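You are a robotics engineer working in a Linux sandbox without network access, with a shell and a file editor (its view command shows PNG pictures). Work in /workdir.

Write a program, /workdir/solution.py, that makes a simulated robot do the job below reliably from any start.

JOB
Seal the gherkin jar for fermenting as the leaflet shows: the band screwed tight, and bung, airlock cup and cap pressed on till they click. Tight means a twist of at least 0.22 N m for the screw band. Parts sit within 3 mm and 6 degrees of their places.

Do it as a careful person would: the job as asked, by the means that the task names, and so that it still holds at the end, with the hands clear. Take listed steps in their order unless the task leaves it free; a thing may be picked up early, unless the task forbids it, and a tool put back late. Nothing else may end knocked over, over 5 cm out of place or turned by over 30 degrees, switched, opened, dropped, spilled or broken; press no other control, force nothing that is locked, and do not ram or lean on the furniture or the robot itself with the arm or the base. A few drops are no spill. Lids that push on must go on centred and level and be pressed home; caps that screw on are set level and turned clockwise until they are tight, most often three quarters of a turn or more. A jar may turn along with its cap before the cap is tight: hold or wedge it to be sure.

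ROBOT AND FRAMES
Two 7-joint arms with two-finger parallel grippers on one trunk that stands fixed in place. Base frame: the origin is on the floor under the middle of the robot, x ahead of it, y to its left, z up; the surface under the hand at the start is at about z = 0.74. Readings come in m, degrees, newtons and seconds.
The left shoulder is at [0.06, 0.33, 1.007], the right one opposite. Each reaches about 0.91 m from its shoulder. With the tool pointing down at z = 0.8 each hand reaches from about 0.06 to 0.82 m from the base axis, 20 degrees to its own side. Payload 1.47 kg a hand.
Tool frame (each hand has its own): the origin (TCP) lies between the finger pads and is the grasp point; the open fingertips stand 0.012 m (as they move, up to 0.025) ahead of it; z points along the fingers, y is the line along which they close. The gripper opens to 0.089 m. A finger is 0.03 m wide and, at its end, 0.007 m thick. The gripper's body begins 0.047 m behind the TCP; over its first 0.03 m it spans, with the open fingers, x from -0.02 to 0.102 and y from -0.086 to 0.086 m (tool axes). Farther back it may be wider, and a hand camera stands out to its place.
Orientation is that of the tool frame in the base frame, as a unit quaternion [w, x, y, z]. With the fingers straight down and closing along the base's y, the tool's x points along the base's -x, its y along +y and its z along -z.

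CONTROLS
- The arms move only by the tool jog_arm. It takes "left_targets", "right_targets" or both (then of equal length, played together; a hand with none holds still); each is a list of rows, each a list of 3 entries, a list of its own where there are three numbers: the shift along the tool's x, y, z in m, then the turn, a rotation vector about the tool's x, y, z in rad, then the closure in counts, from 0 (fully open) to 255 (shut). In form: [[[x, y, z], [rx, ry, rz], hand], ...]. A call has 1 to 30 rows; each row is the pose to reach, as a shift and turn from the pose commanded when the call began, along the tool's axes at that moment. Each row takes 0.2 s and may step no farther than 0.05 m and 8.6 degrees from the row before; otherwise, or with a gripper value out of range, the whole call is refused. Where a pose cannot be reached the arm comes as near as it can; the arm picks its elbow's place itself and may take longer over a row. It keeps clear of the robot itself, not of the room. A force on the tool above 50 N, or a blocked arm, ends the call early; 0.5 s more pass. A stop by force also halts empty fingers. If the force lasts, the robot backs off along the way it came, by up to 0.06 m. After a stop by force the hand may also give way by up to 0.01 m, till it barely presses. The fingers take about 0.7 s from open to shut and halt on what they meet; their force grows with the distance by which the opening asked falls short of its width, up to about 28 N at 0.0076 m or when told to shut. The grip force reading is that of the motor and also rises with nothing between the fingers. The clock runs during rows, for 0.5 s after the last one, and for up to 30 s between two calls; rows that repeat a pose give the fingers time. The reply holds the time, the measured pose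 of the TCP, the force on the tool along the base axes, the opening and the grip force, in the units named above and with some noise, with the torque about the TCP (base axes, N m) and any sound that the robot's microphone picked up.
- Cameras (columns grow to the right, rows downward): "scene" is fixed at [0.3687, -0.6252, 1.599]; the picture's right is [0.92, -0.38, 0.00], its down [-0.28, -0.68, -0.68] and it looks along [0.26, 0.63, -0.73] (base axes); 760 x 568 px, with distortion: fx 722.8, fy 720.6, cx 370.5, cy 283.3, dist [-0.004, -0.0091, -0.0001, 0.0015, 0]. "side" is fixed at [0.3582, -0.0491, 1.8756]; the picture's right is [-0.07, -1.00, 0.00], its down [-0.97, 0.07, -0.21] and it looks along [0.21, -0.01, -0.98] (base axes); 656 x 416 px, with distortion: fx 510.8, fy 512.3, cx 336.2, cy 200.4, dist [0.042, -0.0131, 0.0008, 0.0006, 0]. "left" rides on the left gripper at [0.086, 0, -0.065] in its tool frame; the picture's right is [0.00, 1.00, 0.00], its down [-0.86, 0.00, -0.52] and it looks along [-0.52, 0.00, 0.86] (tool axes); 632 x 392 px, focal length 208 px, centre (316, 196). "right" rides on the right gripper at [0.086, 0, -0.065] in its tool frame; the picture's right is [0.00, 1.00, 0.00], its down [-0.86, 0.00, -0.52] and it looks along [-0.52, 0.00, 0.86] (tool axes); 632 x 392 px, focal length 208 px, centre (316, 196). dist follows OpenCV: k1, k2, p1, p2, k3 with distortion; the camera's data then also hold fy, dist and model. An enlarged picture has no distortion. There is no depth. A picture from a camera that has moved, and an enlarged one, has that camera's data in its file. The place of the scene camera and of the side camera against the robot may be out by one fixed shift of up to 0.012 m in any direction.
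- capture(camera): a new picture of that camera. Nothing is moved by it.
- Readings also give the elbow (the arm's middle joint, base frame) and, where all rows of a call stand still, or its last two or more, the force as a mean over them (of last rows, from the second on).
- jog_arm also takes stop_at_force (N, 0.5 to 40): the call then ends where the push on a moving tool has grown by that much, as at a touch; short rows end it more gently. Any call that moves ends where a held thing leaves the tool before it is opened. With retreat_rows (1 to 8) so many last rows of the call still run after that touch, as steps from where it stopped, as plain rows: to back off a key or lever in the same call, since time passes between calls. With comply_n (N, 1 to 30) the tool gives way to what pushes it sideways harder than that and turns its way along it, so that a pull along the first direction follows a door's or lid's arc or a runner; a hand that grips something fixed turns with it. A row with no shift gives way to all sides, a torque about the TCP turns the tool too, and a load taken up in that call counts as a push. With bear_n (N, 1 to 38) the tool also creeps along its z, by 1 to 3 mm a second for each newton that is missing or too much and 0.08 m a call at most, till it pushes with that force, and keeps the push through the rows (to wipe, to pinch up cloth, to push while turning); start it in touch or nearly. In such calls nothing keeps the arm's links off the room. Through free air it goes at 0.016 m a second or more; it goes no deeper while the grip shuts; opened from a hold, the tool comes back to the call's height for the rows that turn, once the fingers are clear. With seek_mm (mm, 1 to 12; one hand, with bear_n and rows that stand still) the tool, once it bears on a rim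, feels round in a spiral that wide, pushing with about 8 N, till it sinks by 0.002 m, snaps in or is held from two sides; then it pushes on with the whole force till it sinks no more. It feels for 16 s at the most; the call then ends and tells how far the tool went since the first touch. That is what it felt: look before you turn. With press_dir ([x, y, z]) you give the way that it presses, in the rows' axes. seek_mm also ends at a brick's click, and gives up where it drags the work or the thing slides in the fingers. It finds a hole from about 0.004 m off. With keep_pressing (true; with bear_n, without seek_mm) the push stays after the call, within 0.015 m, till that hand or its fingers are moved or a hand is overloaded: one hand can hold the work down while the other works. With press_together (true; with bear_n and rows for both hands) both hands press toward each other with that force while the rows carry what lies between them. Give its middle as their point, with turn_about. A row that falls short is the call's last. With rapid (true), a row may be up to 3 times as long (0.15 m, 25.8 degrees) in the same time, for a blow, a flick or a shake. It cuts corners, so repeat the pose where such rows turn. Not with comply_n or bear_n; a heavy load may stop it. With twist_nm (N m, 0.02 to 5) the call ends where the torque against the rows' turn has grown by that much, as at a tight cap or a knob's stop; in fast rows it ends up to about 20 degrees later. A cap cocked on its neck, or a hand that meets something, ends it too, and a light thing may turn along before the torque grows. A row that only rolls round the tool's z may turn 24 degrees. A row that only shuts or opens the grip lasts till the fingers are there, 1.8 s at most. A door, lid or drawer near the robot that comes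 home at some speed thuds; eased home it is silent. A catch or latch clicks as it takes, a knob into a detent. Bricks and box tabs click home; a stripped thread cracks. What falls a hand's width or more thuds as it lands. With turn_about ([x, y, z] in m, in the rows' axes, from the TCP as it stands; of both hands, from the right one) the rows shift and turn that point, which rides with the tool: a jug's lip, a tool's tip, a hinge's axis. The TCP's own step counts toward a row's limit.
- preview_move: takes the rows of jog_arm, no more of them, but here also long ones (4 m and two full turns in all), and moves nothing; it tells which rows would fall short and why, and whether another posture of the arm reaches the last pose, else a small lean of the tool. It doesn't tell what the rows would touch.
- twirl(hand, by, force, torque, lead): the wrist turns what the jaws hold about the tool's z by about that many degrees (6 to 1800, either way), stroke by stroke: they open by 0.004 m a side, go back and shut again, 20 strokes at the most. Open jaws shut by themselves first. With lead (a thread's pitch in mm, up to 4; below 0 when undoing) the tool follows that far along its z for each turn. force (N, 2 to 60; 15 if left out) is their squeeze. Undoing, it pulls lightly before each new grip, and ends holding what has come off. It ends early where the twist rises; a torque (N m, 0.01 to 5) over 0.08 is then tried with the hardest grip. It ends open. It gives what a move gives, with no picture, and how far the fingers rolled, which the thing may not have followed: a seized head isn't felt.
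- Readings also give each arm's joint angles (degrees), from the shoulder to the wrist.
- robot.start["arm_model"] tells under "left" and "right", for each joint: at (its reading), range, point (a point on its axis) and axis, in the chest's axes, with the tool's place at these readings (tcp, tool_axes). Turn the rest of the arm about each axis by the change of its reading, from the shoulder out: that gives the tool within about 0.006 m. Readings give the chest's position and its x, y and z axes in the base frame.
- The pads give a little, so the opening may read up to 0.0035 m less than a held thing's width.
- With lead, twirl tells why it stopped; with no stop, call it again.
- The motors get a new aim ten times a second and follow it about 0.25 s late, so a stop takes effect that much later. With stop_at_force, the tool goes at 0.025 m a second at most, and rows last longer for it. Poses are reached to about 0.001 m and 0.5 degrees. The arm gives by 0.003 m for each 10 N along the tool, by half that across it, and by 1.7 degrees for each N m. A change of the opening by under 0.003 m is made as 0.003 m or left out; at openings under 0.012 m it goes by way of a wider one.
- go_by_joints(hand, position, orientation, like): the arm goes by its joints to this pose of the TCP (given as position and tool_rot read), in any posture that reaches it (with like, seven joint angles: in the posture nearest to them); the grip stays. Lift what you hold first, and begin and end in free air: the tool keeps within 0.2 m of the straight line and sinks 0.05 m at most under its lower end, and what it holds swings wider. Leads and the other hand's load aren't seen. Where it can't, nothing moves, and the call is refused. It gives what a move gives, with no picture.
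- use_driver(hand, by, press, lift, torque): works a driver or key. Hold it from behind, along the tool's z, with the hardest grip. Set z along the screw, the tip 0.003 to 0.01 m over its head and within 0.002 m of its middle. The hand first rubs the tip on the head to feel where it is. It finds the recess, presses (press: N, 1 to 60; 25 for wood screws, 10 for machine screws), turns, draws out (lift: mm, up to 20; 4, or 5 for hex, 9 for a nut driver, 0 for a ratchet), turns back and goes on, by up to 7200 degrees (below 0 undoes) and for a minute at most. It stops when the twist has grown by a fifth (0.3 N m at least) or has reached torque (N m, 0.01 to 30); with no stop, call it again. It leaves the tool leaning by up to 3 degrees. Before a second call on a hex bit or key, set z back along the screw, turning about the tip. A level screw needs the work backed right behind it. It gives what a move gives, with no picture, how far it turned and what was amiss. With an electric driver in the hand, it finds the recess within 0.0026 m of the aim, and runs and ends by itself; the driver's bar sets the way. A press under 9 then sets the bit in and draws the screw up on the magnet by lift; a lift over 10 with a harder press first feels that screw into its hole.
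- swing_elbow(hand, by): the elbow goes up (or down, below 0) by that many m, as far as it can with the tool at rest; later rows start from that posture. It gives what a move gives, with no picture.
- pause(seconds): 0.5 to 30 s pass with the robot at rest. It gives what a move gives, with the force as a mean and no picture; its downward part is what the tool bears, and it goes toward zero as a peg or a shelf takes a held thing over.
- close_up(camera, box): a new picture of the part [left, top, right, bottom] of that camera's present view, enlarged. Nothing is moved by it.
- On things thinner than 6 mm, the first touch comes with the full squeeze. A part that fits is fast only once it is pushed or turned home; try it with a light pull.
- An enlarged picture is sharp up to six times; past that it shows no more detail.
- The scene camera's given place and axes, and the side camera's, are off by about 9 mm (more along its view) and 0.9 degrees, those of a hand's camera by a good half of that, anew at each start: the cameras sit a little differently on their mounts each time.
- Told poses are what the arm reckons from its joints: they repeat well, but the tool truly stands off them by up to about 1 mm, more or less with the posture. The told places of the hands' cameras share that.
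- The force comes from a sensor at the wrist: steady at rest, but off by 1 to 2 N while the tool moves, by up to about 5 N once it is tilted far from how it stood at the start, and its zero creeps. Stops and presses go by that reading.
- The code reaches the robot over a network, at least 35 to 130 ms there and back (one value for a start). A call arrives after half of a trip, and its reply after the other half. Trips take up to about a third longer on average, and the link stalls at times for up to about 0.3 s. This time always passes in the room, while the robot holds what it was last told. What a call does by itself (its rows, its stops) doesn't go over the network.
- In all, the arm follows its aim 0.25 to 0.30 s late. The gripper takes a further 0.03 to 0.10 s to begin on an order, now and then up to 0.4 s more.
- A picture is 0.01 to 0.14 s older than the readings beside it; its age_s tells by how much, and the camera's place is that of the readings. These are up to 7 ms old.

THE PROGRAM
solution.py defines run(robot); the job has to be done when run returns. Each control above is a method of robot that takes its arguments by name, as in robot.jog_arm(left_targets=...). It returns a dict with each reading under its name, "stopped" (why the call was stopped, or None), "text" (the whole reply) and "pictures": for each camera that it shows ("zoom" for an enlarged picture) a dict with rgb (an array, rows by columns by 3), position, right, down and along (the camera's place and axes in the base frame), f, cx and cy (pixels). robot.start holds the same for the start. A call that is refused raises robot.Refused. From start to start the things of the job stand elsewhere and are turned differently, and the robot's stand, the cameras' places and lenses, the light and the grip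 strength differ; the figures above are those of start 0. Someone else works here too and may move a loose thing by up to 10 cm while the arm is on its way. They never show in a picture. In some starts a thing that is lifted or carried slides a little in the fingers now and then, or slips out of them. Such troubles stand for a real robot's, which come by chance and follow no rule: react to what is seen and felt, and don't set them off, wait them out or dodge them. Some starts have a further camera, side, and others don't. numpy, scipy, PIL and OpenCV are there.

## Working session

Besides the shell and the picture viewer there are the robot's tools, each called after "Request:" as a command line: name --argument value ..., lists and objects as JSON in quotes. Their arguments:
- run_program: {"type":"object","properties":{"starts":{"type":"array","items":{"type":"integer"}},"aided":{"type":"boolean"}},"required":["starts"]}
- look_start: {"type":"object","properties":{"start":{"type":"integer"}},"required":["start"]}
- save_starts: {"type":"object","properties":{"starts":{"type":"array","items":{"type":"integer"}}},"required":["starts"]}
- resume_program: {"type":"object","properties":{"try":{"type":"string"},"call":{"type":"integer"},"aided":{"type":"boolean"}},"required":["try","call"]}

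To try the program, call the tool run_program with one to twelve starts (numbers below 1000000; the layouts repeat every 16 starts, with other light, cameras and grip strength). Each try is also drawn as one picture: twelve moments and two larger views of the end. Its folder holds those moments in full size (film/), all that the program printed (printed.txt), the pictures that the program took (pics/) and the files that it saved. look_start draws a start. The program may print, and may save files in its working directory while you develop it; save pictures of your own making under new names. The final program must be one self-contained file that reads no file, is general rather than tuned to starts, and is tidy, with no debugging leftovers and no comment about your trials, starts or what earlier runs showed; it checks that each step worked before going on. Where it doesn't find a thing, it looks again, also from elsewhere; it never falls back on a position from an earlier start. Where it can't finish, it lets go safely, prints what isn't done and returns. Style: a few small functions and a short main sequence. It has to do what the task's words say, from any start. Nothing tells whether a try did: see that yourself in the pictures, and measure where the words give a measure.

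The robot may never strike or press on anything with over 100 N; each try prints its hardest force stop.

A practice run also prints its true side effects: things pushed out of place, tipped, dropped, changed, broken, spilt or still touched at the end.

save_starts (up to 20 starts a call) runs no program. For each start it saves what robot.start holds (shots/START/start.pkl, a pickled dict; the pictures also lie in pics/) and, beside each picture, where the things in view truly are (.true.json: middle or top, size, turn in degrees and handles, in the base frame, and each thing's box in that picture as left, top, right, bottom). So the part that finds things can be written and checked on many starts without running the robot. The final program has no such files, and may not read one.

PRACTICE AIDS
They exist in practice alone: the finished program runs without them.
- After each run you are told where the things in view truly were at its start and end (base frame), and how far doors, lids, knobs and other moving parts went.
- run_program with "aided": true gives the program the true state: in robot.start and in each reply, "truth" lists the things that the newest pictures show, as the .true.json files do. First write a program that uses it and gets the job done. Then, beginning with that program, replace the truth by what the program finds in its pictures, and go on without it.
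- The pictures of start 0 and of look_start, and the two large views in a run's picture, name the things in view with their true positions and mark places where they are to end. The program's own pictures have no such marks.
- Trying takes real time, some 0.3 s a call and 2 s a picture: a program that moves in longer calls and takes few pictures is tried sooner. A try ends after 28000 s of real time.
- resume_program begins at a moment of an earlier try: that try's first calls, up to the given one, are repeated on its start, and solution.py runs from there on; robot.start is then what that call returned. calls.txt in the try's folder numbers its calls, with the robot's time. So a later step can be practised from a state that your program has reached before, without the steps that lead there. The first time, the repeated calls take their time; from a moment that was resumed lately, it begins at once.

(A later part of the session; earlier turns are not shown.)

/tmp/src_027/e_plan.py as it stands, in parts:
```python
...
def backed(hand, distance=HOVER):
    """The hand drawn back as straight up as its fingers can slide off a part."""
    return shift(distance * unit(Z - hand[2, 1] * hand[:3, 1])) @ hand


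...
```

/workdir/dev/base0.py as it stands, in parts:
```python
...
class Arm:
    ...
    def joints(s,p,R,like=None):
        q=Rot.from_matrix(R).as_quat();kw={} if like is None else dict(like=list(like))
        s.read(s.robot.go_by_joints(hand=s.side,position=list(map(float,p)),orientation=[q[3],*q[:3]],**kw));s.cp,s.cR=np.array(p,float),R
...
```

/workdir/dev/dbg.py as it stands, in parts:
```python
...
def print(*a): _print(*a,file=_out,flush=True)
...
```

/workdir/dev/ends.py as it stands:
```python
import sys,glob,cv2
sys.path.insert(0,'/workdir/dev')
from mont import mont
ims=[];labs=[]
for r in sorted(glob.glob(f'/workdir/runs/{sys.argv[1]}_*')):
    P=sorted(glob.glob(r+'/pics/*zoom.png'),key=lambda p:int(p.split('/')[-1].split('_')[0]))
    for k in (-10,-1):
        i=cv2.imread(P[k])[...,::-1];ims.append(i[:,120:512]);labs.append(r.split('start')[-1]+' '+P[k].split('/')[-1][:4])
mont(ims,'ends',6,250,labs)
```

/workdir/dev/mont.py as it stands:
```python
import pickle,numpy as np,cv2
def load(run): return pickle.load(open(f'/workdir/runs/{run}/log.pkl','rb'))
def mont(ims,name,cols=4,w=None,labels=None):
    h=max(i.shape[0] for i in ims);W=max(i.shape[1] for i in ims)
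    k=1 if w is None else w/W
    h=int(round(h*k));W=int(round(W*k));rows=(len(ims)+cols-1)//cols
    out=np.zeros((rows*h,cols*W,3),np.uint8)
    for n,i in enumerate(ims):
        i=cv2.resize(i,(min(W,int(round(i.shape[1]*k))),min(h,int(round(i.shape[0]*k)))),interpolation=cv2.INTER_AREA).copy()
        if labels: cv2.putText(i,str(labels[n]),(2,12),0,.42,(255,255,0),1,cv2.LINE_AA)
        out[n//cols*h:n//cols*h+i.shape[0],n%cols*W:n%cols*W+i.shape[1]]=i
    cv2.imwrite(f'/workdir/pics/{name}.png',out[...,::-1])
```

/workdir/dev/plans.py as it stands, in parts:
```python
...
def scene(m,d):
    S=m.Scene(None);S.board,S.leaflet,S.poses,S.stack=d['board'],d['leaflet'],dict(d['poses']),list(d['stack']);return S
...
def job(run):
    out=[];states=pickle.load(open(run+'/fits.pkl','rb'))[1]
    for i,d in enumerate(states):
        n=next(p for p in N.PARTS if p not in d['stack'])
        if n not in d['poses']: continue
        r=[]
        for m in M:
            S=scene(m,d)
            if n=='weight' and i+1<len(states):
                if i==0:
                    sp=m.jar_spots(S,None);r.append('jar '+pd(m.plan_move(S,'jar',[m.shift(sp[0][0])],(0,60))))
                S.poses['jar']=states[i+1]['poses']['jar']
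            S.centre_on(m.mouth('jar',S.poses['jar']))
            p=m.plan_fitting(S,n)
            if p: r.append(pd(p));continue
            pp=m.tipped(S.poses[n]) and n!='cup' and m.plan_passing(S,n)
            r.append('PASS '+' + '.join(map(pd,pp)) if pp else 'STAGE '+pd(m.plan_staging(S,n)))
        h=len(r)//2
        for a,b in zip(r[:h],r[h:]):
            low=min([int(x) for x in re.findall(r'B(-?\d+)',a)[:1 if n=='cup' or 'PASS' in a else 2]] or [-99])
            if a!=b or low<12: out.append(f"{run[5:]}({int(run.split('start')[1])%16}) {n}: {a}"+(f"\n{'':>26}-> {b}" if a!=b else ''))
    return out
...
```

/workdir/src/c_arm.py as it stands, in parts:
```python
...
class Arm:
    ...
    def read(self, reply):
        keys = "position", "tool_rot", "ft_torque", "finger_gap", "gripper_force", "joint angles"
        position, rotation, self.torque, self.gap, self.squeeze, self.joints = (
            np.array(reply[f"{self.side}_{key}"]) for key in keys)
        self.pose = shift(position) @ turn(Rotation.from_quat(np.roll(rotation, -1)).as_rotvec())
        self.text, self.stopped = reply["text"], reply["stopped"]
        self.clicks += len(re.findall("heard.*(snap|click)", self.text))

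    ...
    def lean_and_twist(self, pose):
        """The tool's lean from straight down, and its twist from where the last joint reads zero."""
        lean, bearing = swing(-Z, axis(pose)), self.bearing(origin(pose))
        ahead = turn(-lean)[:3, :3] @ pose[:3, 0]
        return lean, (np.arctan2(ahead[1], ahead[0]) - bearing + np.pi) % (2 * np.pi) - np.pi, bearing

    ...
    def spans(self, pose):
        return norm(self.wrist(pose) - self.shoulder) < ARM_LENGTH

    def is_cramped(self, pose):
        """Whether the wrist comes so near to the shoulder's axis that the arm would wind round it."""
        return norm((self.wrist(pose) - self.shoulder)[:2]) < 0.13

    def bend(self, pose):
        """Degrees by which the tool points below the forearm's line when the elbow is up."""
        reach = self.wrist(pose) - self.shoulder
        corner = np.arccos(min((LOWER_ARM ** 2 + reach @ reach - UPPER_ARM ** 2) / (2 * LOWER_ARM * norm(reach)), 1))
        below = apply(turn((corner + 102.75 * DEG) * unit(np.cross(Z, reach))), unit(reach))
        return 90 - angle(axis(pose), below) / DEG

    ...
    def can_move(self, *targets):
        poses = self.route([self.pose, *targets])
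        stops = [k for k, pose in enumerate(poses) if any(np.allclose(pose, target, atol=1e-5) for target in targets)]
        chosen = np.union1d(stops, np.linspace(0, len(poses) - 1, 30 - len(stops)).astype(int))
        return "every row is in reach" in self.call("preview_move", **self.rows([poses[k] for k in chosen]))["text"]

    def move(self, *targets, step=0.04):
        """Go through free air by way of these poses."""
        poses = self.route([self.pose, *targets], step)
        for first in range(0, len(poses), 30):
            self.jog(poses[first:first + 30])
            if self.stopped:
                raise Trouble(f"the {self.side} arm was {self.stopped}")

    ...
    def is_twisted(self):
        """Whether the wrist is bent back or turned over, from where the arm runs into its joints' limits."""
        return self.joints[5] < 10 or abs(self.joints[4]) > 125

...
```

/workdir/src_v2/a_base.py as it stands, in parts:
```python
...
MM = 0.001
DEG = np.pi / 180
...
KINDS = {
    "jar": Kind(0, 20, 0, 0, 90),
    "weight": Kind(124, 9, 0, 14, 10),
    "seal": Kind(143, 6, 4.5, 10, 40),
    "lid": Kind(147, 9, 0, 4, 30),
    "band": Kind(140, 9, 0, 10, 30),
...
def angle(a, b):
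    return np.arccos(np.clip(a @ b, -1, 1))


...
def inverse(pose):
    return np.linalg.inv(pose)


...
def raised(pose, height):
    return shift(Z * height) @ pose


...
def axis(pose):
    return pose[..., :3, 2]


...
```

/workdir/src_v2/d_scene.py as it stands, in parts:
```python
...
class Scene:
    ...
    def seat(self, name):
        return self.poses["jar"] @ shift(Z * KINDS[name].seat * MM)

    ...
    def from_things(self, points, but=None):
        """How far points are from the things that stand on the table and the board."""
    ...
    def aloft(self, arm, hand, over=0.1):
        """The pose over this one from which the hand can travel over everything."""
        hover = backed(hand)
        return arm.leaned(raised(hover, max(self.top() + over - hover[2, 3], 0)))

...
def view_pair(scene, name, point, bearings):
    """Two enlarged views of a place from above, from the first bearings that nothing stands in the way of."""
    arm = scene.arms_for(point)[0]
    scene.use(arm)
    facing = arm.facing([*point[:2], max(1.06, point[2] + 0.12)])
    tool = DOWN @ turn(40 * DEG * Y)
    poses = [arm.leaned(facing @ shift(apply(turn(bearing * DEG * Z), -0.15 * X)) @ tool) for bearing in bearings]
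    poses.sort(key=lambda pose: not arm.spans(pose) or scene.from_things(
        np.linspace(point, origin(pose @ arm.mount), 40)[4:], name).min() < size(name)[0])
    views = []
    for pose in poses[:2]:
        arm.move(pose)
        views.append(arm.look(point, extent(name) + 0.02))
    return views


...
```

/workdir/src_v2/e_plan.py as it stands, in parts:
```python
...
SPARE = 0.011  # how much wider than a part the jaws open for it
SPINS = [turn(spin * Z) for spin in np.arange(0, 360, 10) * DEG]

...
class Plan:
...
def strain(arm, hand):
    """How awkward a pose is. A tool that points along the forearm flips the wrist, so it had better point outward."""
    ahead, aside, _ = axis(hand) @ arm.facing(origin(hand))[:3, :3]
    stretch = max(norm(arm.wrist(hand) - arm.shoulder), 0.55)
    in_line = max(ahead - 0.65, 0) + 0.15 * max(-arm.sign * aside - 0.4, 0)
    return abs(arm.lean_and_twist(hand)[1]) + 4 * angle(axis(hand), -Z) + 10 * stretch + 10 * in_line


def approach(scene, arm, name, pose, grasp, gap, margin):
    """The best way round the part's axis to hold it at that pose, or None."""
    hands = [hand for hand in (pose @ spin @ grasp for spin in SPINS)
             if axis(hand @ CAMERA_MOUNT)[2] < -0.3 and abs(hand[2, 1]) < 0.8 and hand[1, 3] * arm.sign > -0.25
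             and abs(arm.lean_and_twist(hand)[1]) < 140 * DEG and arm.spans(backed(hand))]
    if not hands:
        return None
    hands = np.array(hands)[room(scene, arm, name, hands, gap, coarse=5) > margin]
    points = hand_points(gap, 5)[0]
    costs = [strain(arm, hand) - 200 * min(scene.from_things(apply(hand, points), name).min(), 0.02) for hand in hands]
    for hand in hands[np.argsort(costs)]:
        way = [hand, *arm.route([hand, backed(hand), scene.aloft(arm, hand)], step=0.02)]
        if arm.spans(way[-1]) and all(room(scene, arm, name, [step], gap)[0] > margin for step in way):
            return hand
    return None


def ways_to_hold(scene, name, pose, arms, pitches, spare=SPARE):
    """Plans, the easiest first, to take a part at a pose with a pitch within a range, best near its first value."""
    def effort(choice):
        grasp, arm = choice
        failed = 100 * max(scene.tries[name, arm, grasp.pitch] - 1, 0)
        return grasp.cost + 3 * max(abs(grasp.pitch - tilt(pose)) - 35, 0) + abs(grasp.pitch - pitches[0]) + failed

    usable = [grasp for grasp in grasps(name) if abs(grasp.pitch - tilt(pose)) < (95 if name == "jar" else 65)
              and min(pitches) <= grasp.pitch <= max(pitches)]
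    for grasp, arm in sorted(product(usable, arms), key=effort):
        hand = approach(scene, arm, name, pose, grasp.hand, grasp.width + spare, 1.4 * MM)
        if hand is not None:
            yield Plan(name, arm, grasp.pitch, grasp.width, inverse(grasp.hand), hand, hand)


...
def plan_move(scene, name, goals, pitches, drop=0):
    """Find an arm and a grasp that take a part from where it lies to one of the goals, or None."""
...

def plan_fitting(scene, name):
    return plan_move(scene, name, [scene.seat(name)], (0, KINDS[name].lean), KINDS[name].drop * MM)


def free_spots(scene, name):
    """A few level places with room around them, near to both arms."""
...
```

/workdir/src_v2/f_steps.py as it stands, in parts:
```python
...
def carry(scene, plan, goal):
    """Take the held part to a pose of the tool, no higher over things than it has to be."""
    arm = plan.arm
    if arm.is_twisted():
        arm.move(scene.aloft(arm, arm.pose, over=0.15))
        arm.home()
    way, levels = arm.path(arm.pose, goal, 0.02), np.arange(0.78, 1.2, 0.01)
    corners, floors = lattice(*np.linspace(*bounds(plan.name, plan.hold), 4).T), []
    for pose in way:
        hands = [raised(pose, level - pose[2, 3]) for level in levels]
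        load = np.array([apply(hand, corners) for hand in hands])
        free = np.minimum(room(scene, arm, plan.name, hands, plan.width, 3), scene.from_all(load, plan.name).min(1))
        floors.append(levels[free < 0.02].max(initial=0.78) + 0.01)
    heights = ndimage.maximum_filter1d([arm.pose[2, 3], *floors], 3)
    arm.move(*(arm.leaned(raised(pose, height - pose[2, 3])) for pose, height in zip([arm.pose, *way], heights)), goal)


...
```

```bash
cd /workdir && python - <<'E'
p='src/e_plan.py';s=open(p).read()
s=s.replace('''SPINS = [''','''LEAST_BEND = 5  # degrees; a wrist that is bent less may turn over
SPINS = [''',1)
s=s.replace('''    return abs(arm.lean_and_twist(hand)[1]) + 4 * angle(axis(hand), -Z) + 10 * stretch + 10 * in_line
''','''    bent_back = max(20 - arm.bend(hand), 0) / 70 * max(-hand[2, 2] - 0.18, 0)
    return abs(arm.lean_and_twist(hand)[1]) + 4 * angle(axis(hand), -Z) + 10 * (stretch + in_line + bent_back)
''')
s=s.replace('''< 140 * DEG and arm.spans(backed(hand))]''','''< 140 * DEG and arm.spans(backed(hand)) and not arm.is_cramped(hand)]''')
s=s.replace('''    for grasp, arm in sorted(product(usable, arms), key=effort):
        hand = approach(scene, arm, name, pose, grasp.hand, grasp.width + spare, 1.4 * MM)
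        if hand is not None:
            yield Plan(name, arm, grasp.pitch, grasp.width, inverse(grasp.hand), hand, hand)
''','''    last_resorts = []
    for grasp, arm in sorted(product(usable, arms), key=effort):
        hand = approach(scene, arm, name, pose, grasp.hand, grasp.width + spare, 1.4 * MM)
        if hand is not None:
            plan = Plan(name, arm, grasp.pitch, grasp.width, inverse(grasp.hand), hand, hand)
            if arm.bend(hand) > LEAST_BEND:
                yield plan
            else:
                last_resorts.append(plan)
    yield from last_resorts
''')
s=s.replace('''def plan_fitting(scene, name):
    return plan_move(scene, name, [scene.seat(name)], (0, KINDS[name].lean), KINDS[name].drop * MM)
''','''def plan_fitting(scene, name):
    """A plan that takes a part straight to its seat without bending the wrist back, or None."""
    plan = plan_move(scene, name, [scene.seat(name)], (0, KINDS[name].lean), KINDS[name].drop * MM)
    return plan if plan and plan.arm.bend(plan.take) > LEAST_BEND else None
''')
open(p,'w').write(s)
p='src/d_scene.py';s=open(p).read()
s=s.replace('''not arm.spans(pose) or scene.from_things(''','''not arm.spans(pose) or arm.is_cramped(pose) or scene.from_things(''')
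open(p,'w').write(s)
E
sed -i 's/if a!=b or low<12:/if a!=b or low<5:/; s/^        n=next(p for p in N.PARTS if p not in d\[.stack.\])/&\n        if i>1 and states[i-2]["stack"]==d["stack"]: continue/' dev/plans.py; time python dev/plans.py
```

```text
073_start128(0) seal: l p40 w10 h[-17  21  29] L39/T-3/B-31 L40/T-5/B-1
                          -> l p40 w10 h[-17  21  29] L40/T69/B19 L40/T46/B18
073_start128(0) seal: l p40 w10 h[-17  21  29] L40/T-33/B-8 L40/T-5/B-1
                          -> l p40 w10 h[-17  21  29] L40/T-52/B8 L40/T46/B18
073_start128(0) cup: r p70 w34 h[-63   0  41] L28/T-93/B44 L70/T-47/B-5
                          -> r p70 w34 h[-63   0  41] L28/T-93/B44 L70/T-67/B14
073_start128(0) cap: l p0 w40 h[ 0  0 25] L28/T46/B-4 L0/T-3/B79
                          -> l p10 w40 h[-1  0 26] L19/T-135/B8 L10/T-3/B62
065_start129(1) seal: r p40 w10 h[-17  21  29] L39/T-3/B-23 L40/T1/B-2
                          -> r p40 w10 h[-17  21  29] L38/T-71/B26 L40/T-49/B20
065_start129(1) cup: r p70 w34 h[-63   0  41] L22/T-56/B61 L70/T-48/B-5
                          -> r p70 w34 h[-63   0  41] L22/T-56/B61 L70/T-68/B16
065_start129(1) cup: l p60 w34 h[-58   0  51] L30/T-5/B87 L60/T49/B7
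                          -> l p60 w34 h[-58   0  51] L30/T-5/B87 L60/T69/B24
065_start3010(2) seal: l p40 w10 h[-17  21  29] L30/T-138/B34 L40/T-3/B-0
                          -> l p40 w10 h[-17  21  29] L30/T-138/B34 L40/T48/B19
065_start3010(2) cup: r p70 w34 h[-63   0  41] L22/T55/B58 L70/T-46/B-7
                          -> r p70 w34 h[-63   0  41] L22/T55/B58 L70/T-66/B13
065_start3010(2) cap: l p0 w40 h[ 0  0 23] L38/T43/B-2 L0/T-1/B79
                          -> l p10 w40 h[-1  0 26] L28/T-137/B9 L10/T-1/B62
073_start3027(3) weight: jar l p40 w57 h[-89   0 117] L26/T3/B38 L40/T-4/B-1
                          -> jar l p40 w57 h[-89   0 117] L26/T3/B38 L40/T47/B19
073_start3027(3) seal: r p40 w10 h[-17  21  29] L40/T3/B-15 L40/T1/B-1
                          -> r p40 w10 h[-17  21  29] L40/T-56/B18 L40/T-49/B21
073_start3027(3) cup: r p70 w34 h[-63   0  41] L22/T55/B79 L70/T-49/B-4
                          -> r p70 w34 h[-63   0  41] L22/T55/B79 L70/T-69/B16
065_start3012(4) seal: l p40 w10 h[-17  21  29] L24/T-135/B39 L40/T-0/B-1
                          -> l p40 w10 h[-17  21  29] L24/T-135/B39 L40/T51/B21
052_start133(5) seal: r p40 w10 h[-17  21  29] L40/T-3/B-23 L40/T2/B-1
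                          -> r p40 w10 h[-17  21  29] L39/T-71/B26 L40/T-47/B20
052_start133(5) cup: l p70 w34 h[-75   0  46] L21/T-111/B55 L70/T48/B-3
                          -> l p70 w34 h[-75   0  46] L21/T-111/B55 L70/T68/B15
052_start133(5) cup: l p60 w34 h[-58   0  51] L30/T-112/B47 L60/T47/B6
                          -> l p60 w34 h[-58   0  51] L30/T-112/B47 L60/T68/B23
073_start2006(6) seal: l p40 w10 h[-17  21  29] L39/T0/B-27 L40/T-3/B-0
                          -> l p40 w10 h[-17  21  29] L40/T72/B23 L40/T48/B19
073_start2006(6) cup: r p70 w34 h[-63   0  41] L22/T-95/B53 L70/T-46/B-6
                          -> r p70 w34 h[-63   0  41] L22/T-95/B53 L70/T-66/B13
073_start3031(7) seal: r p40 w10 h[-17  21  29] L40/T4/B-8 L40/T-3/B1
                          -> r p40 w10 h[-17  21  29] L40/T-55/B23 L40/T-43/B19
073_start3031(7) cup: r p70 w34 h[-63   0  41] L22/T109/B33 L70/T-53/B0
                          -> r p70 w34 h[-63   0  41] L22/T109/B33 L70/T-73/B19
065_start136(8) weight: l p0 w14 h[ 0  0 42] L48/T3/B-53 L0/T1/B61
                          -> STAGE l p50 w14 h[-26   0  33] L34/T139/B16 L50/T75/B23
065_start136(8) seal: l p40 w10 h[-17  21  29] L9/T-136/B45 L40/T-1/B-3
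                          -> l p40 w10 h[-17  21  29] L9/T-136/B45 L40/T50/B19
065_start136(8) seal: l p40 w10 h[-17  21  29] L8/T-139/B29 L40/T-2/B-3
                          -> l p40 w10 h[-17  21  29] L8/T-139/B29 L40/T50/B19
073_start1017(9) weight: l p0 w14 h[ 0  0 42] L34/T-2/B-26 L0/T2/B71
                          -> STAGE l p30 w14 h[-18   0  38] L21/T-138/B15 L30/T76/B25
073_start1017(9) seal: r p40 w10 h[-17  21  29] L40/T-1/B-16 L40/T-2/B2
                          -> r p40 w10 h[-17  21  29] L40/T-60/B21 L40/T-42/B18
073_start1017(9) lid: STAGE l p60 w24 h[-25   0  30] L35/T3/B28 L60/T47/B-17
                          -> STAGE l p60 w24 h[-25   0  30] L35/T3/B28 L60/T77/B22
073_start1017(9) band: STAGE l p40 w60 h[-15   0  23] L17/T1/B41 L40/T-4/B-38
                          -> STAGE l p40 w60 h[-15   0  23] L17/T1/B41 L40/T76/B22
073_start1017(9) cup: l p70 w34 h[-53   0  38] L22/T-112/B22 L70/T53/B0
                          -> l p70 w34 h[-53   0  38] L22/T-112/B22 L70/T73/B19
073_start122(10) seal: r p40 w10 h[-17  21  29] L68/T-51/B-19 L40/T1/B2
                          -> r p40 w10 h[-17  21  29] L58/T-107/B25 L40/T-49/B23
073_start122(10) cup: STAGE l p120 w34 h[-46   0  -3] L33/T31/B30 L30/T38/B-1
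                          -> STAGE l p120 w34 h[-46   0  -3] L33/T31/B30 L31/T36/B9
073_start3019(11) seal: l p40 w10 h[-17  21  29] L40/T3/B-30 L40/T1/B-2
                          -> l p40 w10 h[-17  21  29] L40/T65/B14 L40/T52/B21
073_start3019(11) lid: STAGE None
073_start3019(11) cup: r p70 w34 h[-63   0  41] L21/T-103/B47 L70/T-50/B-1
                          -> r p70 w34 h[-63   0  41] L21/T-103/B47 L70/T-61/B9
073_start3020(12) seal: r p40 w10 h[-17  21  29] L40/T9/B-26 L40/T4/B2
                          -> r p40 w10 h[-17  21  29] L41/T71/B21 L40/T-46/B21
073_start3020(12) cup: r p60 w34 h[-58   0  51] L30/T-100/B45 L60/T-45/B3
                          -> r p60 w34 h[-58   0  51] L30/T-100/B45 L60/T-65/B21
073_start3020(12) cup: r p60 w34 h[-58   0  51] L30/T-90/B56 L60/T-45/B3
                          -> r p60 w34 h[-58   0  51] L30/T-90/B56 L60/T-66/B21
065_start3005(13) seal: l p40 w10 h[-17  21  29] L39/T49/B4 L40/T-0/B-2
                          -> l p40 w10 h[-17  21  29] L39/T70/B23 L40/T51/B20
073_start3022(14) seal: l p40 w10 h[-17  21  29] L39/T-5/B-27 L40/T1/B5
                          -> l p40 w10 h[-17  21  29] L40/T67/B18 L40/T-39/B19
073_start3022(14) seal: l p40 w10 h[-17  21  29] L40/T-2/B-62 L40/T1/B5
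                          -> l p40 w10 h[-17  21  29] L40/T82/B26 L40/T-39/B19
065_start3007(15) seal: l p40 w10 h[-17  21  29] L40/T75/B26 L40/T2/B-4
                          -> l p40 w10 h[-17  21  29] L40/T75/B26 L40/T54/B22
065_start3007(15) cup: r p60 w34 h[-50   0  46] L30/T13/B82 L60/T-43/B1
                          -> r p60 w34 h[-50   0  46] L30/T13/B82 L60/T-63/B19
[0, 1, 2, 3, 4, 5, 6, 7, 8, 9, 10, 11, 12, 13, 14, 15]
real	2m53.829s
user	5m33.703s
sys	0m0.593s
```

```bash
cd /workdir && python - <<'E'
p='src/f_steps.py';s=open(p).read()
s=s.replace('''    if arm.is_twisted():
        arm.move(scene.aloft(arm, arm.pose, over=0.15))''','''    if arm.is_twisted() and not arm.can_move(goal, raised(goal, -0.05)):
        arm.move(scene.aloft(arm, arm.pose, over=0.15))''')
open(p,'w').write(s)
E
cat >> dev/dbg.py <<'E'
_ca=carry
def carry(S,plan,goal):
    a=plan.arm;j=a.joints.round().astype(int);tw=a.is_twisted();h=a.home;t=a.reply['t']
    a.home=lambda:(print('  DETOUR'),h())
    try: _ca(S,plan,goal)
    finally: del a.home;print('  CARRY',plan.name,'TWISTED'*int(tw),j,'->',a.joints.round().astype(int),f"{a.reply['t']-t:.1f}s")
E
./mk.sh; cat mk.sh; python -c "import solution" ; rm -f out.txt; grep -n " 29[3-9]\.\| 30[0-9]\." runs/073_start3022/calls.txt | head
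```

```text
#!/bin/bash
cd /workdir; cat src/*.py ${1:+dev/x0.py dev/$1.py} dev/dbg.py > solution.py; python -m pyflakes solution.py 2>/dev/null | grep -v redefinition
191:191 295.5 s jog_arm
192:192 295.6 s capture
193:193 295.7 s capture
194:194 296.7 s pause
195:195 297.9 s jog_arm
196:196 298.9 s pause
197:197 299.9 s jog_arm
198:198 302.5 s jog_arm
199:199 304.1 s jog_arm
200:200 304.8 s go_by_joints
```

Request:
run_program --starts '[3017,3022,3029,3024,3025,3026,3027,3030,3016,3018,3019,3020]' --aided true

```text
start 3017: the program ran to its end; ended at 1164 s after 786 calls; force stops 0; side effects: none; picture: runs/074_start3017/film.png
truly, at the start (base frame, m): gherkin jar middle [0.682, -0.017, 0.829], turned 167.0 degrees; pickle weight middle [0.513, 0.271, 0.759], turned -65.0 degrees; rubber jar seal middle [0.492, 0.171, 0.745], turned -108.0 degrees; holed jar lid middle [0.801, -0.032, 0.757], turned -117.0 degrees; airlock bell middle [0.736, -0.304, 0.777], turned -107.0 degrees; screw band middle [0.794, 0.212, 0.76], turned 16.0 degrees; rubber bung middle [0.534, -0.372, 0.75], turned -29.0 degrees; airlock cup middle [0.669, 0.154, 0.771], turned -38.0 degrees; airlock cap middle [0.499, -0.254, 0.747], turned -28.0 degrees; pickling board middle [0.657, -0.027, 0.755], turned -90.0 degrees
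truly, at the end (base frame, m): gherkin jar middle [0.614, -0.011, 0.829], turned 166.0 degrees; pickle weight middle [0.615, -0.01, 0.889], turned 106.0 degrees; rubber jar seal middle [0.614, -0.011, 0.902], turned -111.0 degrees; holed jar lid middle [0.615, -0.01, 0.911], turned -64.0 degrees; airlock bell middle [0.614, -0.011, 0.969], turned -76.0 degrees; screw band middle [0.614, -0.011, 0.903], turned -130.0 degrees; rubber bung middle [0.615, -0.01, 0.921], turned -11.0 degrees; airlock cup middle [0.614, -0.011, 0.956], turned -158.0 degrees; airlock cap middle [0.614, -0.011, 0.993], turned -3.0 degrees

start 3022: the program ran to its end; ended at 1104 s after 758 calls; force stops 0; side effects: none; picture: runs/074_start3022/film.png
truly, at the start (base frame, m): gherkin jar middle [0.661, -0.003, 0.829], turned -13.0 degrees; pickle weight middle [0.55, 0.036, 0.765], turned -136.0 degrees; rubber jar seal middle [0.593, 0.259, 0.759], turned -22.0 degrees; holed jar lid middle [0.64, 0.16, 0.764], turned -1.0 degrees; airlock bell middle [0.699, -0.292, 0.777], turned 27.0 degrees; screw band middle [0.755, 0.238, 0.763], turned 30.0 degrees; rubber bung middle [0.599, -0.138, 0.764], turned 123.0 degrees; airlock cup middle [0.752, -0.146, 0.771], turned -66.0 degrees; airlock cap middle [0.515, -0.255, 0.761], turned 148.0 degrees; pickling board middle [0.638, -0.031, 0.755], turned -93.0 degrees
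truly, at the end (base frame, m): gherkin jar middle [0.63, -0.033, 0.829], turned -13.0 degrees; pickle weight middle [0.631, -0.033, 0.889], turned 143.0 degrees; rubber jar seal middle [0.63, -0.033, 0.902], turned -147.0 degrees; holed jar lid middle [0.63, -0.033, 0.911], turned -13.0 degrees; airlock bell middle [0.63, -0.032, 0.969], turned 49.0 degrees; screw band middle [0.63, -0.033, 0.903], turned -178.0 degrees; rubber bung middle [0.63, -0.033, 0.921], turned 123.0 degrees; airlock cup middle [0.63, -0.033, 0.956], turned 176.0 degrees; airlock cap middle [0.629, -0.033, 0.993], turned 165.0 degrees

start 3029: the program ran to its end; ended at 947 s after 655 calls; force stops 0; side effects: none; picture: runs/074_start3029/film.png
truly, at the start (base frame, m): gherkin jar middle [0.632, -0.08, 0.829], turned 38.0 degrees; pickle weight middle [0.5, -0.087, 0.765], turned 16.0 degrees; rubber jar seal middle [0.509, 0.051, 0.759], turned 80.0 degrees; holed jar lid middle [0.673, 0.054, 0.764], turned -111.0 degrees; airlock bell middle [0.713, -0.317, 0.777], turned 164.0 degrees; screw band middle [0.641, 0.209, 0.763], turned -113.0 degrees; rubber bung middle [0.492, -0.253, 0.764], turned -12.0 degrees; airlock cup middle [0.611, -0.189, 0.771], turned 21.0 degrees; airlock cap middle [0.534, -0.408, 0.747], turned -18.0 degrees
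truly, at the end (base frame, m): gherkin jar middle [0.598, -0.07, 0.829], turned 47.0 degrees; pickle weight middle [0.599, -0.07, 0.889], turned -114.0 degrees; rubber jar seal middle [0.598, -0.07, 0.902], turned 86.0 degrees; holed jar lid middle [0.598, -0.07, 0.911], turned -136.0 degrees; airlock bell middle [0.599, -0.07, 0.969], turned -145.0 degrees; screw band middle [0.598, -0.07, 0.903], turned 35.0 degrees; rubber bung middle [0.598, -0.07, 0.921], turned 9.0 degrees; airlock cup middle [0.598, -0.07, 0.956], turned -161.0 degrees; airlock cap middle [0.598, -0.07, 0.993], turned 93.0 degrees

start 3024: the program ran to its end; ended at 1278 s after 836 calls; force stops 0; side effects: none; picture: runs/074_start3024/film.png
truly, at the start (base frame, m): gherkin jar middle [0.656, 0.032, 0.829], turned 86.0 degrees; pickle weight middle [0.6, 0.207, 0.765], turned -15.0 degrees; rubber jar seal middle [0.527, 0.163, 0.759], turned -168.0 degrees; holed jar lid middle [0.712, 0.223, 0.764], turned 60.0 degrees; airlock bell middle [0.718, -0.155, 0.777], turned 64.0 degrees; screw band middle [0.69, 0.408, 0.763], turned -91.0 degrees; rubber bung middle [0.556, -0.062, 0.764], turned 5.0 degrees; airlock cup middle [0.745, 0.097, 0.771], turned 161.0 degrees; airlock cap middle [0.507, 0.087, 0.756], turned -168.0 degrees
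truly, at the end (base frame, m): gherkin jar middle [0.595, 0.054, 0.829], turned 87.0 degrees; pickle weight middle [0.595, 0.054, 0.889], turned -36.0 degrees; rubber jar seal middle [0.595, 0.054, 0.902], turned -10.0 degrees; holed jar lid middle [0.595, 0.054, 0.911], turned 41.0 degrees; airlock bell middle [0.595, 0.054, 0.969], turned 85.0 degrees; screw band middle [0.595, 0.054, 0.903], turned 45.0 degrees; rubber bung middle [0.595, 0.054, 0.921], turned 76.0 degrees; airlock cup middle [0.595, 0.054, 0.956], turned -171.0 degrees; airlock cap middle [0.595, 0.054, 0.993], turned -41.0 degrees

start 3025: the program ran to its end; ended at 982 s after 669 calls; force stops 0; side effects: none; picture: runs/074_start3025/film.png
truly, at the start (base frame, m): gherkin jar middle [0.653, -0.105, 0.829], turned 75.0 degrees; pickle weight middle [0.458, -0.141, 0.751], turned -42.0 degrees; rubber jar seal middle [0.437, 0.124, 0.745], turned 102.0 degrees; holed jar lid middle [0.67, 0.045, 0.764], turned 89.0 degrees; airlock bell middle [0.72, -0.29, 0.777], turned 21.0 degrees; screw band middle [0.597, 0.245, 0.763], turned -145.0 degrees; rubber bung middle [0.533, 0.024, 0.764], turned -89.0 degrees; airlock cup middle [0.593, 0.076, 0.771], turned 155.0 degrees; airlock cap middle [0.537, -0.339, 0.761], turned -94.0 degrees; pickling board middle [0.605, -0.045, 0.755], turned -88.0 degrees
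truly, at the end (base frame, m): gherkin jar middle [0.571, -0.077, 0.829], turned 84.0 degrees; pickle weight middle [0.572, -0.077, 0.889], turned -4.0 degrees; rubber jar seal middle [0.571, -0.077, 0.902], turned 100.0 degrees; holed jar lid middle [0.571, -0.078, 0.911], turned 77.0 degrees; airlock bell middle [0.572, -0.078, 0.969], turned 77.0 degrees; screw band middle [0.571, -0.077, 0.903], turned 11.0 degrees; rubber bung middle [0.571, -0.078, 0.921], turned -130.0 degrees; airlock cup middle [0.571, -0.078, 0.956], turned 121.0 degrees; airlock cap middle [0.571, -0.078, 0.993], turned -124.0 degrees

start 3026: the program ran to its end; ended at 984 s after 674 calls; force stops 0; side effects: none; picture: runs/074_start3026/film.png
truly, at the start (base frame, m): gherkin jar middle [0.69, 0.148, 0.829], turned 118.0 degrees; pickle weight middle [0.493, 0.069, 0.765], turned 33.0 degrees; rubber jar seal middle [0.477, 0.338, 0.754], turned -91.0 degrees; holed jar lid middle [0.602, 0.275, 0.764], turned 28.0 degrees; airlock bell middle [0.693, -0.209, 0.777], turned 53.0 degrees; screw band middle [0.708, 0.311, 0.763], turned 158.0 degrees; rubber bung middle [0.541, -0.182, 0.764], turned 153.0 degrees; airlock cup middle [0.697, -0.095, 0.771], turned 36.0 degrees; airlock cap middle [0.469, -0.072, 0.758], turned -168.0 degrees; pickling board middle [0.61, 0.071, 0.755], turned -92.0 degrees
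truly, at the end (base frame, m): gherkin jar middle [0.591, 0.046, 0.829], turned 108.0 degrees; pickle weight middle [0.591, 0.046, 0.889], turned 163.0 degrees; rubber jar seal middle [0.591, 0.046, 0.902], turned 55.0 degrees; holed jar lid middle [0.591, 0.046, 0.911], turned 8.0 degrees; airlock bell middle [0.592, 0.047, 0.969], turned 83.0 degrees; screw band middle [0.591, 0.046, 0.903], turned -54.0 degrees; rubber bung middle [0.591, 0.046, 0.921], turned 171.0 degrees; airlock cup middle [0.591, 0.046, 0.956], turned -179.0 degrees; airlock cap middle [0.591, 0.046, 0.993], turned -148.0 degrees

start 3027: the program ran to its end; ended at 1028 s after 718 calls; force stops 0; side effects: none; picture: runs/074_start3027/film.png
truly, at the start (base frame, m): gherkin jar middle [0.766, 0.051, 0.824], turned -5.0 degrees; pickle weight middle [0.447, 0.006, 0.751], turned 169.0 degrees; rubber jar seal middle [0.446, 0.219, 0.745], turned 177.0 degrees; holed jar lid middle [0.591, 0.056, 0.764], turned 130.0 degrees; airlock bell middle [0.617, -0.329, 0.763], turned -37.0 degrees; screw band middle [0.676, 0.271, 0.763], turned -128.0 degrees; rubber bung middle [0.509, -0.005, 0.764], turned 161.0 degrees; airlock cup middle [0.622, -0.209, 0.771], turned 158.0 degrees; airlock cap middle [0.561, -0.217, 0.761], turned 163.0 degrees; pickling board middle [0.61, 0.0, 0.755], turned -90.0 degrees
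truly, at the end (base frame, m): gherkin jar middle [0.594, -0.066, 0.829], turned 17.0 degrees; pickle weight middle [0.595, -0.065, 0.889], turned 160.0 degrees; rubber jar seal middle [0.594, -0.066, 0.902], turned 152.0 degrees; holed jar lid middle [0.594, -0.066, 0.911], turned 100.0 degrees; airlock bell middle [0.593, -0.066, 0.969], turned -10.0 degrees; screw band middle [0.594, -0.066, 0.903], turned 19.0 degrees; rubber bung middle [0.594, -0.066, 0.921], turned 79.0 degrees; airlock cup middle [0.594, -0.066, 0.956], turned 124.0 degrees; airlock cap middle [0.593, -0.066, 0.993], turned -177.0 degrees

start 3030: the program ran to its end; ended at 1106 s after 724 calls; force stops 0; side effects: none; picture: runs/074_start3030/film.png
truly, at the start (base frame, m): gherkin jar middle [0.67, 0.037, 0.829], turned -107.0 degrees; pickle weight middle [0.496, 0.229, 0.751], turned -68.0 degrees; rubber jar seal middle [0.604, 0.303, 0.759], turned -147.0 degrees; holed jar lid middle [0.751, 0.137, 0.764], turned 90.0 degrees; airlock bell middle [0.75, -0.159, 0.777], turned 76.0 degrees; screw band middle [0.769, 0.378, 0.763], turned 13.0 degrees; rubber bung middle [0.502, -0.079, 0.75], turned -147.0 degrees; airlock cup middle [0.766, -0.024, 0.771], turned 106.0 degrees; airlock cap middle [0.501, 0.11, 0.747], turned -170.0 degrees
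truly, at the end (base frame, m): gherkin jar middle [0.59, 0.04, 0.829], turned -109.0 degrees; pickle weight middle [0.59, 0.039, 0.889], turned -89.0 degrees; holed jar lid middle [0.59, 0.04, 0.911], turned 78.0 degrees; airlock bell middle [0.59, 0.039, 0.969], turned 100.0 degrees; screw band middle [0.59, 0.04, 0.903], turned -150.0 degrees; rubber bung middle [0.59, 0.04, 0.921], turned -157.0 degrees; airlock cup middle [0.59, 0.039, 0.956], turned 136.0 degrees; airlock cap middle [0.59, 0.039, 0.993], turned 155.0 degrees

start 3016: the program ran to its end; ended at 1223 s after 783 calls; force stops 0; side effects: none; picture: runs/074_start3016/film.png
truly, at the start (base frame, m): gherkin jar middle [0.759, 0.273, 0.829], turned -142.0 degrees; pickle weight middle [0.52, 0.396, 0.76], turned -126.0 degrees; rubber jar seal middle [0.522, 0.024, 0.755], turned -170.0 degrees; holed jar lid middle [0.773, 0.151, 0.764], turned -67.0 degrees; airlock bell middle [0.698, -0.169, 0.777], turned 22.0 degrees; screw band middle [0.71, 0.409, 0.76], turned 164.0 degrees; rubber bung middle [0.63, 0.0, 0.764], turned -122.0 degrees; airlock cup middle [0.774, 0.077, 0.771], turned 40.0 degrees; airlock cap middle [0.533, -0.145, 0.761], turned 124.0 degrees
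truly, at the end (base frame, m): gherkin jar middle [0.594, 0.13, 0.829], turned -162.0 degrees; pickle weight middle [0.593, 0.131, 0.889], turned 149.0 degrees; rubber jar seal middle [0.595, 0.13, 0.902], turned 29.0 degrees; holed jar lid middle [0.594, 0.129, 0.911], turned -70.0 degrees; airlock bell middle [0.595, 0.129, 0.969], turned 42.0 degrees; screw band middle [0.594, 0.13, 0.903], turned -104.0 degrees; rubber bung middle [0.594, 0.129, 0.921], turned -160.0 degrees; airlock cup middle [0.594, 0.129, 0.956], turned -143.0 degrees; airlock cap middle [0.594, 0.129, 0.993], turned 151.0 degrees

start 3018: the program ran to its end; ended at 1457 s after 948 calls; force stops 0; side effects: none; picture: runs/074_start3018/film.png
truly, at the start (base frame, m): gherkin jar middle [0.689, -0.211, 0.829], turned -178.0 degrees; pickle weight middle [0.668, 0.129, 0.765], turned -122.0 degrees; rubber jar seal middle [0.564, 0.038, 0.754], turned -20.0 degrees; holed jar lid middle [0.754, 0.171, 0.764], turned 125.0 degrees; airlock bell middle [0.78, -0.317, 0.777], turned 47.0 degrees; screw band middle [0.791, 0.277, 0.759], turned -57.0 degrees; rubber bung middle [0.598, -0.116, 0.764], turned 178.0 degrees; airlock cup middle [0.859, 0.081, 0.759], turned 101.0 degrees; airlock cap middle [0.594, -0.25, 0.761], turned 151.0 degrees
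truly, at the end (base frame, m): gherkin jar middle [0.632, -0.043, 0.829], turned -160.0 degrees; pickle weight middle [0.632, -0.042, 0.889], turned -161.0 degrees; holed jar lid middle [0.632, -0.044, 0.911], turned 102.0 degrees; airlock bell middle [0.631, -0.044, 0.969], turned 72.0 degrees; screw band middle [0.632, -0.043, 0.903], turned 60.0 degrees; rubber bung middle [0.632, -0.044, 0.921], turned 0.0 degrees; airlock cup middle [0.631, -0.044, 0.956], turned 5.0 degrees; airlock cap middle [0.631, -0.044, 0.993], turned 171.0 degrees

start 3019: the program ran to its end; ended at 1059 s after 703 calls; force stops 0; side effects: none; picture: runs/074_start3019/film.png
truly, at the start (base frame, m): gherkin jar middle [0.643, 0.025, 0.829], turned -92.0 degrees; pickle weight middle [0.557, -0.132, 0.765], turned -177.0 degrees; rubber jar seal middle [0.585, 0.28, 0.759], turned 73.0 degrees; holed jar lid middle [0.701, 0.12, 0.764], turned 168.0 degrees; airlock bell middle [0.756, -0.319, 0.751], turned 176.0 degrees; screw band middle [0.761, 0.327, 0.762], turned -162.0 degrees; rubber bung middle [0.554, -0.003, 0.764], turned -123.0 degrees; airlock cup middle [0.74, 0.024, 0.771], turned 152.0 degrees; airlock cap middle [0.613, -0.21, 0.761], turned 178.0 degrees
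truly, at the end (base frame, m): gherkin jar middle [0.589, 0.107, 0.829], turned -81.0 degrees; pickle weight middle [0.588, 0.107, 0.889], turned -156.0 degrees; rubber jar seal middle [0.589, 0.107, 0.902], turned -179.0 degrees; holed jar lid middle [0.59, 0.107, 0.911], turned 178.0 degrees; airlock bell middle [0.59, 0.107, 0.969], turned -43.0 degrees; screw band middle [0.589, 0.107, 0.903], turned -63.0 degrees; rubber bung middle [0.59, 0.107, 0.921], turned -71.0 degrees; airlock cup middle [0.59, 0.107, 0.956], turned 162.0 degrees; airlock cap middle [0.59, 0.107, 0.993], turned -150.0 degrees

start 3020: the program ran to its end; ended at 1182 s after 797 calls; force stops 0; side effects: none; picture: runs/074_start3020/film.png
truly, at the start (base frame, m): gherkin jar middle [0.693, -0.132, 0.829], turned -173.0 degrees; pickle weight middle [0.532, -0.258, 0.751], turned -40.0 degrees; rubber jar seal middle [0.579, -0.151, 0.759], turned 76.0 degrees; holed jar lid middle [0.691, 0.111, 0.764], turned -129.0 degrees; airlock bell middle [0.772, -0.446, 0.751], turned -2.0 degrees; screw band middle [0.807, 0.149, 0.763], turned 58.0 degrees; rubber bung middle [0.548, 0.0, 0.75], turned -91.0 degrees; airlock cup middle [0.738, -0.281, 0.771], turned 86.0 degrees; airlock cap middle [0.638, -0.308, 0.761], turned 86.0 degrees
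truly, at the end (base frame, m): gherkin jar middle [0.641, -0.067, 0.829], turned -172.0 degrees; pickle weight middle [0.641, -0.066, 0.889], turned -29.0 degrees; rubber jar seal middle [0.641, -0.066, 0.902], turned -34.0 degrees; holed jar lid middle [0.641, -0.067, 0.911], turned -139.0 degrees; airlock bell middle [0.64, -0.066, 0.969], turned 100.0 degrees; screw band middle [0.641, -0.067, 0.903], turned -132.0 degrees; rubber bung middle [0.641, -0.067, 0.921], turned -179.0 degrees; airlock cup middle [0.64, -0.066, 0.956], turned 149.0 degrees; airlock cap middle [0.64, -0.066, 0.993], turned 128.0 degrees
```

```bash
cd /workdir; grep -H "TWISTED\|DETOUR" runs/074*/out.txt | cut -c6-200; echo; grep -HE "^[a-z]+: |^Stopped|Traceback" runs/074*/out.txt | cut -c6-170; echo; grep -H "CARRY \(seal\|cup\)" runs/074*/out.txt | cut -c15-150; echo; grep -c POSTURE runs/074*/out.txt | tr '\n' ' '; tail -qn1 runs/074*/out.txt | sort | uniq -c; grep -h " tight " runs/074*/out.txt | cut -c1-110; python dev/ends.py 074
```

```text
074_start3020/out.txt:  CARRY bell TWISTED [  53   23  -28  150  142   89 -106] -> [ 57  38 -39  60  24  70  -6] 19.0s

074_start3016/out.txt:weight: the weight isn't in the fingers
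074_start3018/out.txt:bung: the bung isn't seated
074_start3018/out.txt:bung: the bung isn't where it should be
074_start3020/out.txt:band: the band isn't where it should be
074_start3020/out.txt:bell: the bell lies otherwise than it seemed
074_start3022/out.txt:lid: the lid isn't in the fingers
074_start3024/out.txt:weight: the weight isn't where it should be
074_start3024/out.txt:seal: the left arm was stopped in row 4 (left hand): the held thing left the tool; the commanded pose is now the measured one
074_start3024/out.txt:bung: the bung isn't seated
074_start3027/out.txt:weight: the jar isn't where it should be
074_start3030/out.txt:cup: the cup lies otherwise than it seemed

3016/out.txt:  CARRY seal  [ -18   49   63  102  -40   60 -114] -> [ -7   6  38 122 -57  46  98] 9.7s
3016/out.txt:  CARRY cup  [-10  74  58  49 -41  60  21] -> [  14   25   36  126 -114  104  143] 5.7s
3017/out.txt:  CARRY seal  [ 38  49  31  85 -76  62 114] -> [ 10  23  33 103 -64  45  91] 4.8s
3017/out.txt:  CARRY cup  [-30  55  69 103 -82  64 -61] -> [ 22  44  50  81 -97 106 118] 8.9s
3018/out.txt:  CARRY seal  [ 40  49  22  86 -75  83 163] -> [ 12  26  30  98 -62  52  94] 4.0s
3018/out.txt:  CARRY cup  [14 69  2 49  7 30 23] -> [ 75  18 -30 132 -49  26  88] 6.5s
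3018/out.txt:  CARRY cup  [ -2  68  64  72 -35  91  57] -> [ 13  33  45  89 -82  90 115] 5.7s
3019/out.txt:  CARRY seal  [ -32   30   26  113   40   47 -119] -> [  6   8  28 118 -56  50  98] 6.6s
3019/out.txt:  CARRY cup  [-143  -62  147   56   53   62   77] -> [-72 -65 100  92  -5  40  81] 5.6s
3020/out.txt:  CARRY seal  [ -39   33   49  120   27   37 -107] -> [ 19  22  17 101 -57  46  91] 6.6s
3020/out.txt:  CARRY cup  [-40  61  52  75 -17  57  99] -> [ 12  29  41  91 -80  85 114] 6.3s
3022/out.txt:  CARRY seal  [ 11  78  64  60 -34  44 -52] -> [ 19  23  20 100 -57  45  94] 6.9s
3022/out.txt:  CARRY cup  [-146  -57  143   67   48   62 -121] -> [ -71 -116   86  117   40   17   68] 8.7s
3024/out.txt:  CARRY seal  [ -18   11   34  136   27   25 -163] -> [ 18  10  17 116 -55  43  92] 8.1s
3024/out.txt:  CARRY cup  [-138  -64  149   52    6   63  -39] -> [-62 -76  89 128   4  11  76] 5.9s
3025/out.txt:  CARRY seal  [ 30  45  42  98 -78  70 127] -> [ -5  14  45 115 -62  49  99] 5.0s
3025/out.txt:  CARRY cup  [-136  -62  146   54   52   82   32] -> [-64 -66  90 114  -4  43  83] 5.1s
3026/out.txt:  CARRY seal  [ -64   15   51  135   25   46 -170] -> [  5  13  33 114 -58  49  93] 7.8s
3026/out.txt:  CARRY cup  [-135  -40  153   94   23   38 -137] -> [-66 -96  84 107  36  33  58] 9.5s
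3027/out.txt:  CARRY seal  [ 39  51  37  86 -82  62 112] -> [  3  18  38 109 -62  51  97] 5.8s
3027/out.txt:  CARRY cup  [-142  -57  143   63   19   87  -64] -> [-70 -74  90 108   9  45  75] 6.8s
3029/out.txt:  CARRY seal  [ 26  41  35  97 -71  68 125] -> [  3  19  38 107 -61  51  95] 4.2s
3029/out.txt:  CARRY cup  [ 37  76  56  40 -84  83 -84] -> [ 23  41  49  79 -88  93 111] 8.8s
3030/out.txt:  CARRY seal  [-12  27  31 116 -66  62 131] -> [ -6  16  48 113 -64  53  98] 5.2s
3030/out.txt:  CARRY cup  [-144  -68  143   45   58   68   75] -> [-71 -68  95  97  -1  45  81] 5.1s

runs/074_start3016/out.txt:6 runs/074_start3017/out.txt:6 runs/074_start3018/out.txt:2 runs/074_start3019/out.txt:10 runs/074_start3020/out.txt:6 runs/074_start3022/out.txt:9 runs/074_start3024/out.txt:4 runs/074_start3025/out.txt:4 runs/074_start3026/out.txt:5 runs/074_start3027/out.txt:4 runs/074_start3029/out.txt:4 runs/074_start3030/out.txt:10      12 The jar is sealed.
838 tight l [593.3 129.3 914.9] F [ 1.9 -2.8  1.2] T [-0.12 -0.23  0.42] gap 0.0585 27.8 []
734 tight r [614.3 -10.5 913.3] F [ 0.3 -0.6  0.2] T [0.05 0.   0.38] gap 0.0583 27.6 []
645 tight r [631.9 -42.7 913.2] F [ 1.  -1.1  0.3] T [0.1  0.08 0.34] gap 0.0595 27.7 []
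592 tight l [589.2 106.5 914.5] F [ 0.1 -1.2  1.2] T [ 0.05 -0.01  0.35] gap 0.0593 28.2 []
689 tight r [641.5 -67.  912.3] F [ 0.1 -1.1  0. ] T [0.06 0.03 0.47] gap 0.0585 27.5 []
704 tight r [630.  -34.1 914.3] F [-0.1  0.1  2.5] T [-0.09 -0.01  0.41] gap 0.0585 28.2 []
777 tight l [595.   54.9 914.2] F [-0.6 -0.7  0. ] T [ 0.03 -0.07  0.35] gap 0.0592 27.7 []
618 tight r [570.3 -77.  913.3] F [-0.7 -0.5  0.8] T [0.02 0.02 0.33] gap 0.0597 27.2 []
572 tight l [589.8  45.8 914. ] F [-0.2 -1.1  2.7] T [ 0.02 -0.01  0.52] gap 0.0597 28.3 []
678 tight r [594.  -65.5 913.2] F [ 0.3 -0.4  0.3] T [-0.02  0.    0.36] gap 0.0592 28.2 []
584 tight r [597.2 -70.2 913.5] F [ 1.8 -1.   0.7] T [-0.02  0.12  0.51] gap 0.0597 27.8 []
591 tight l [590.1  40.3 912.8] F [ 1.6 -2.7  0.1] T [0.02 0.   0.39] gap 0.0587 27.7 []
```

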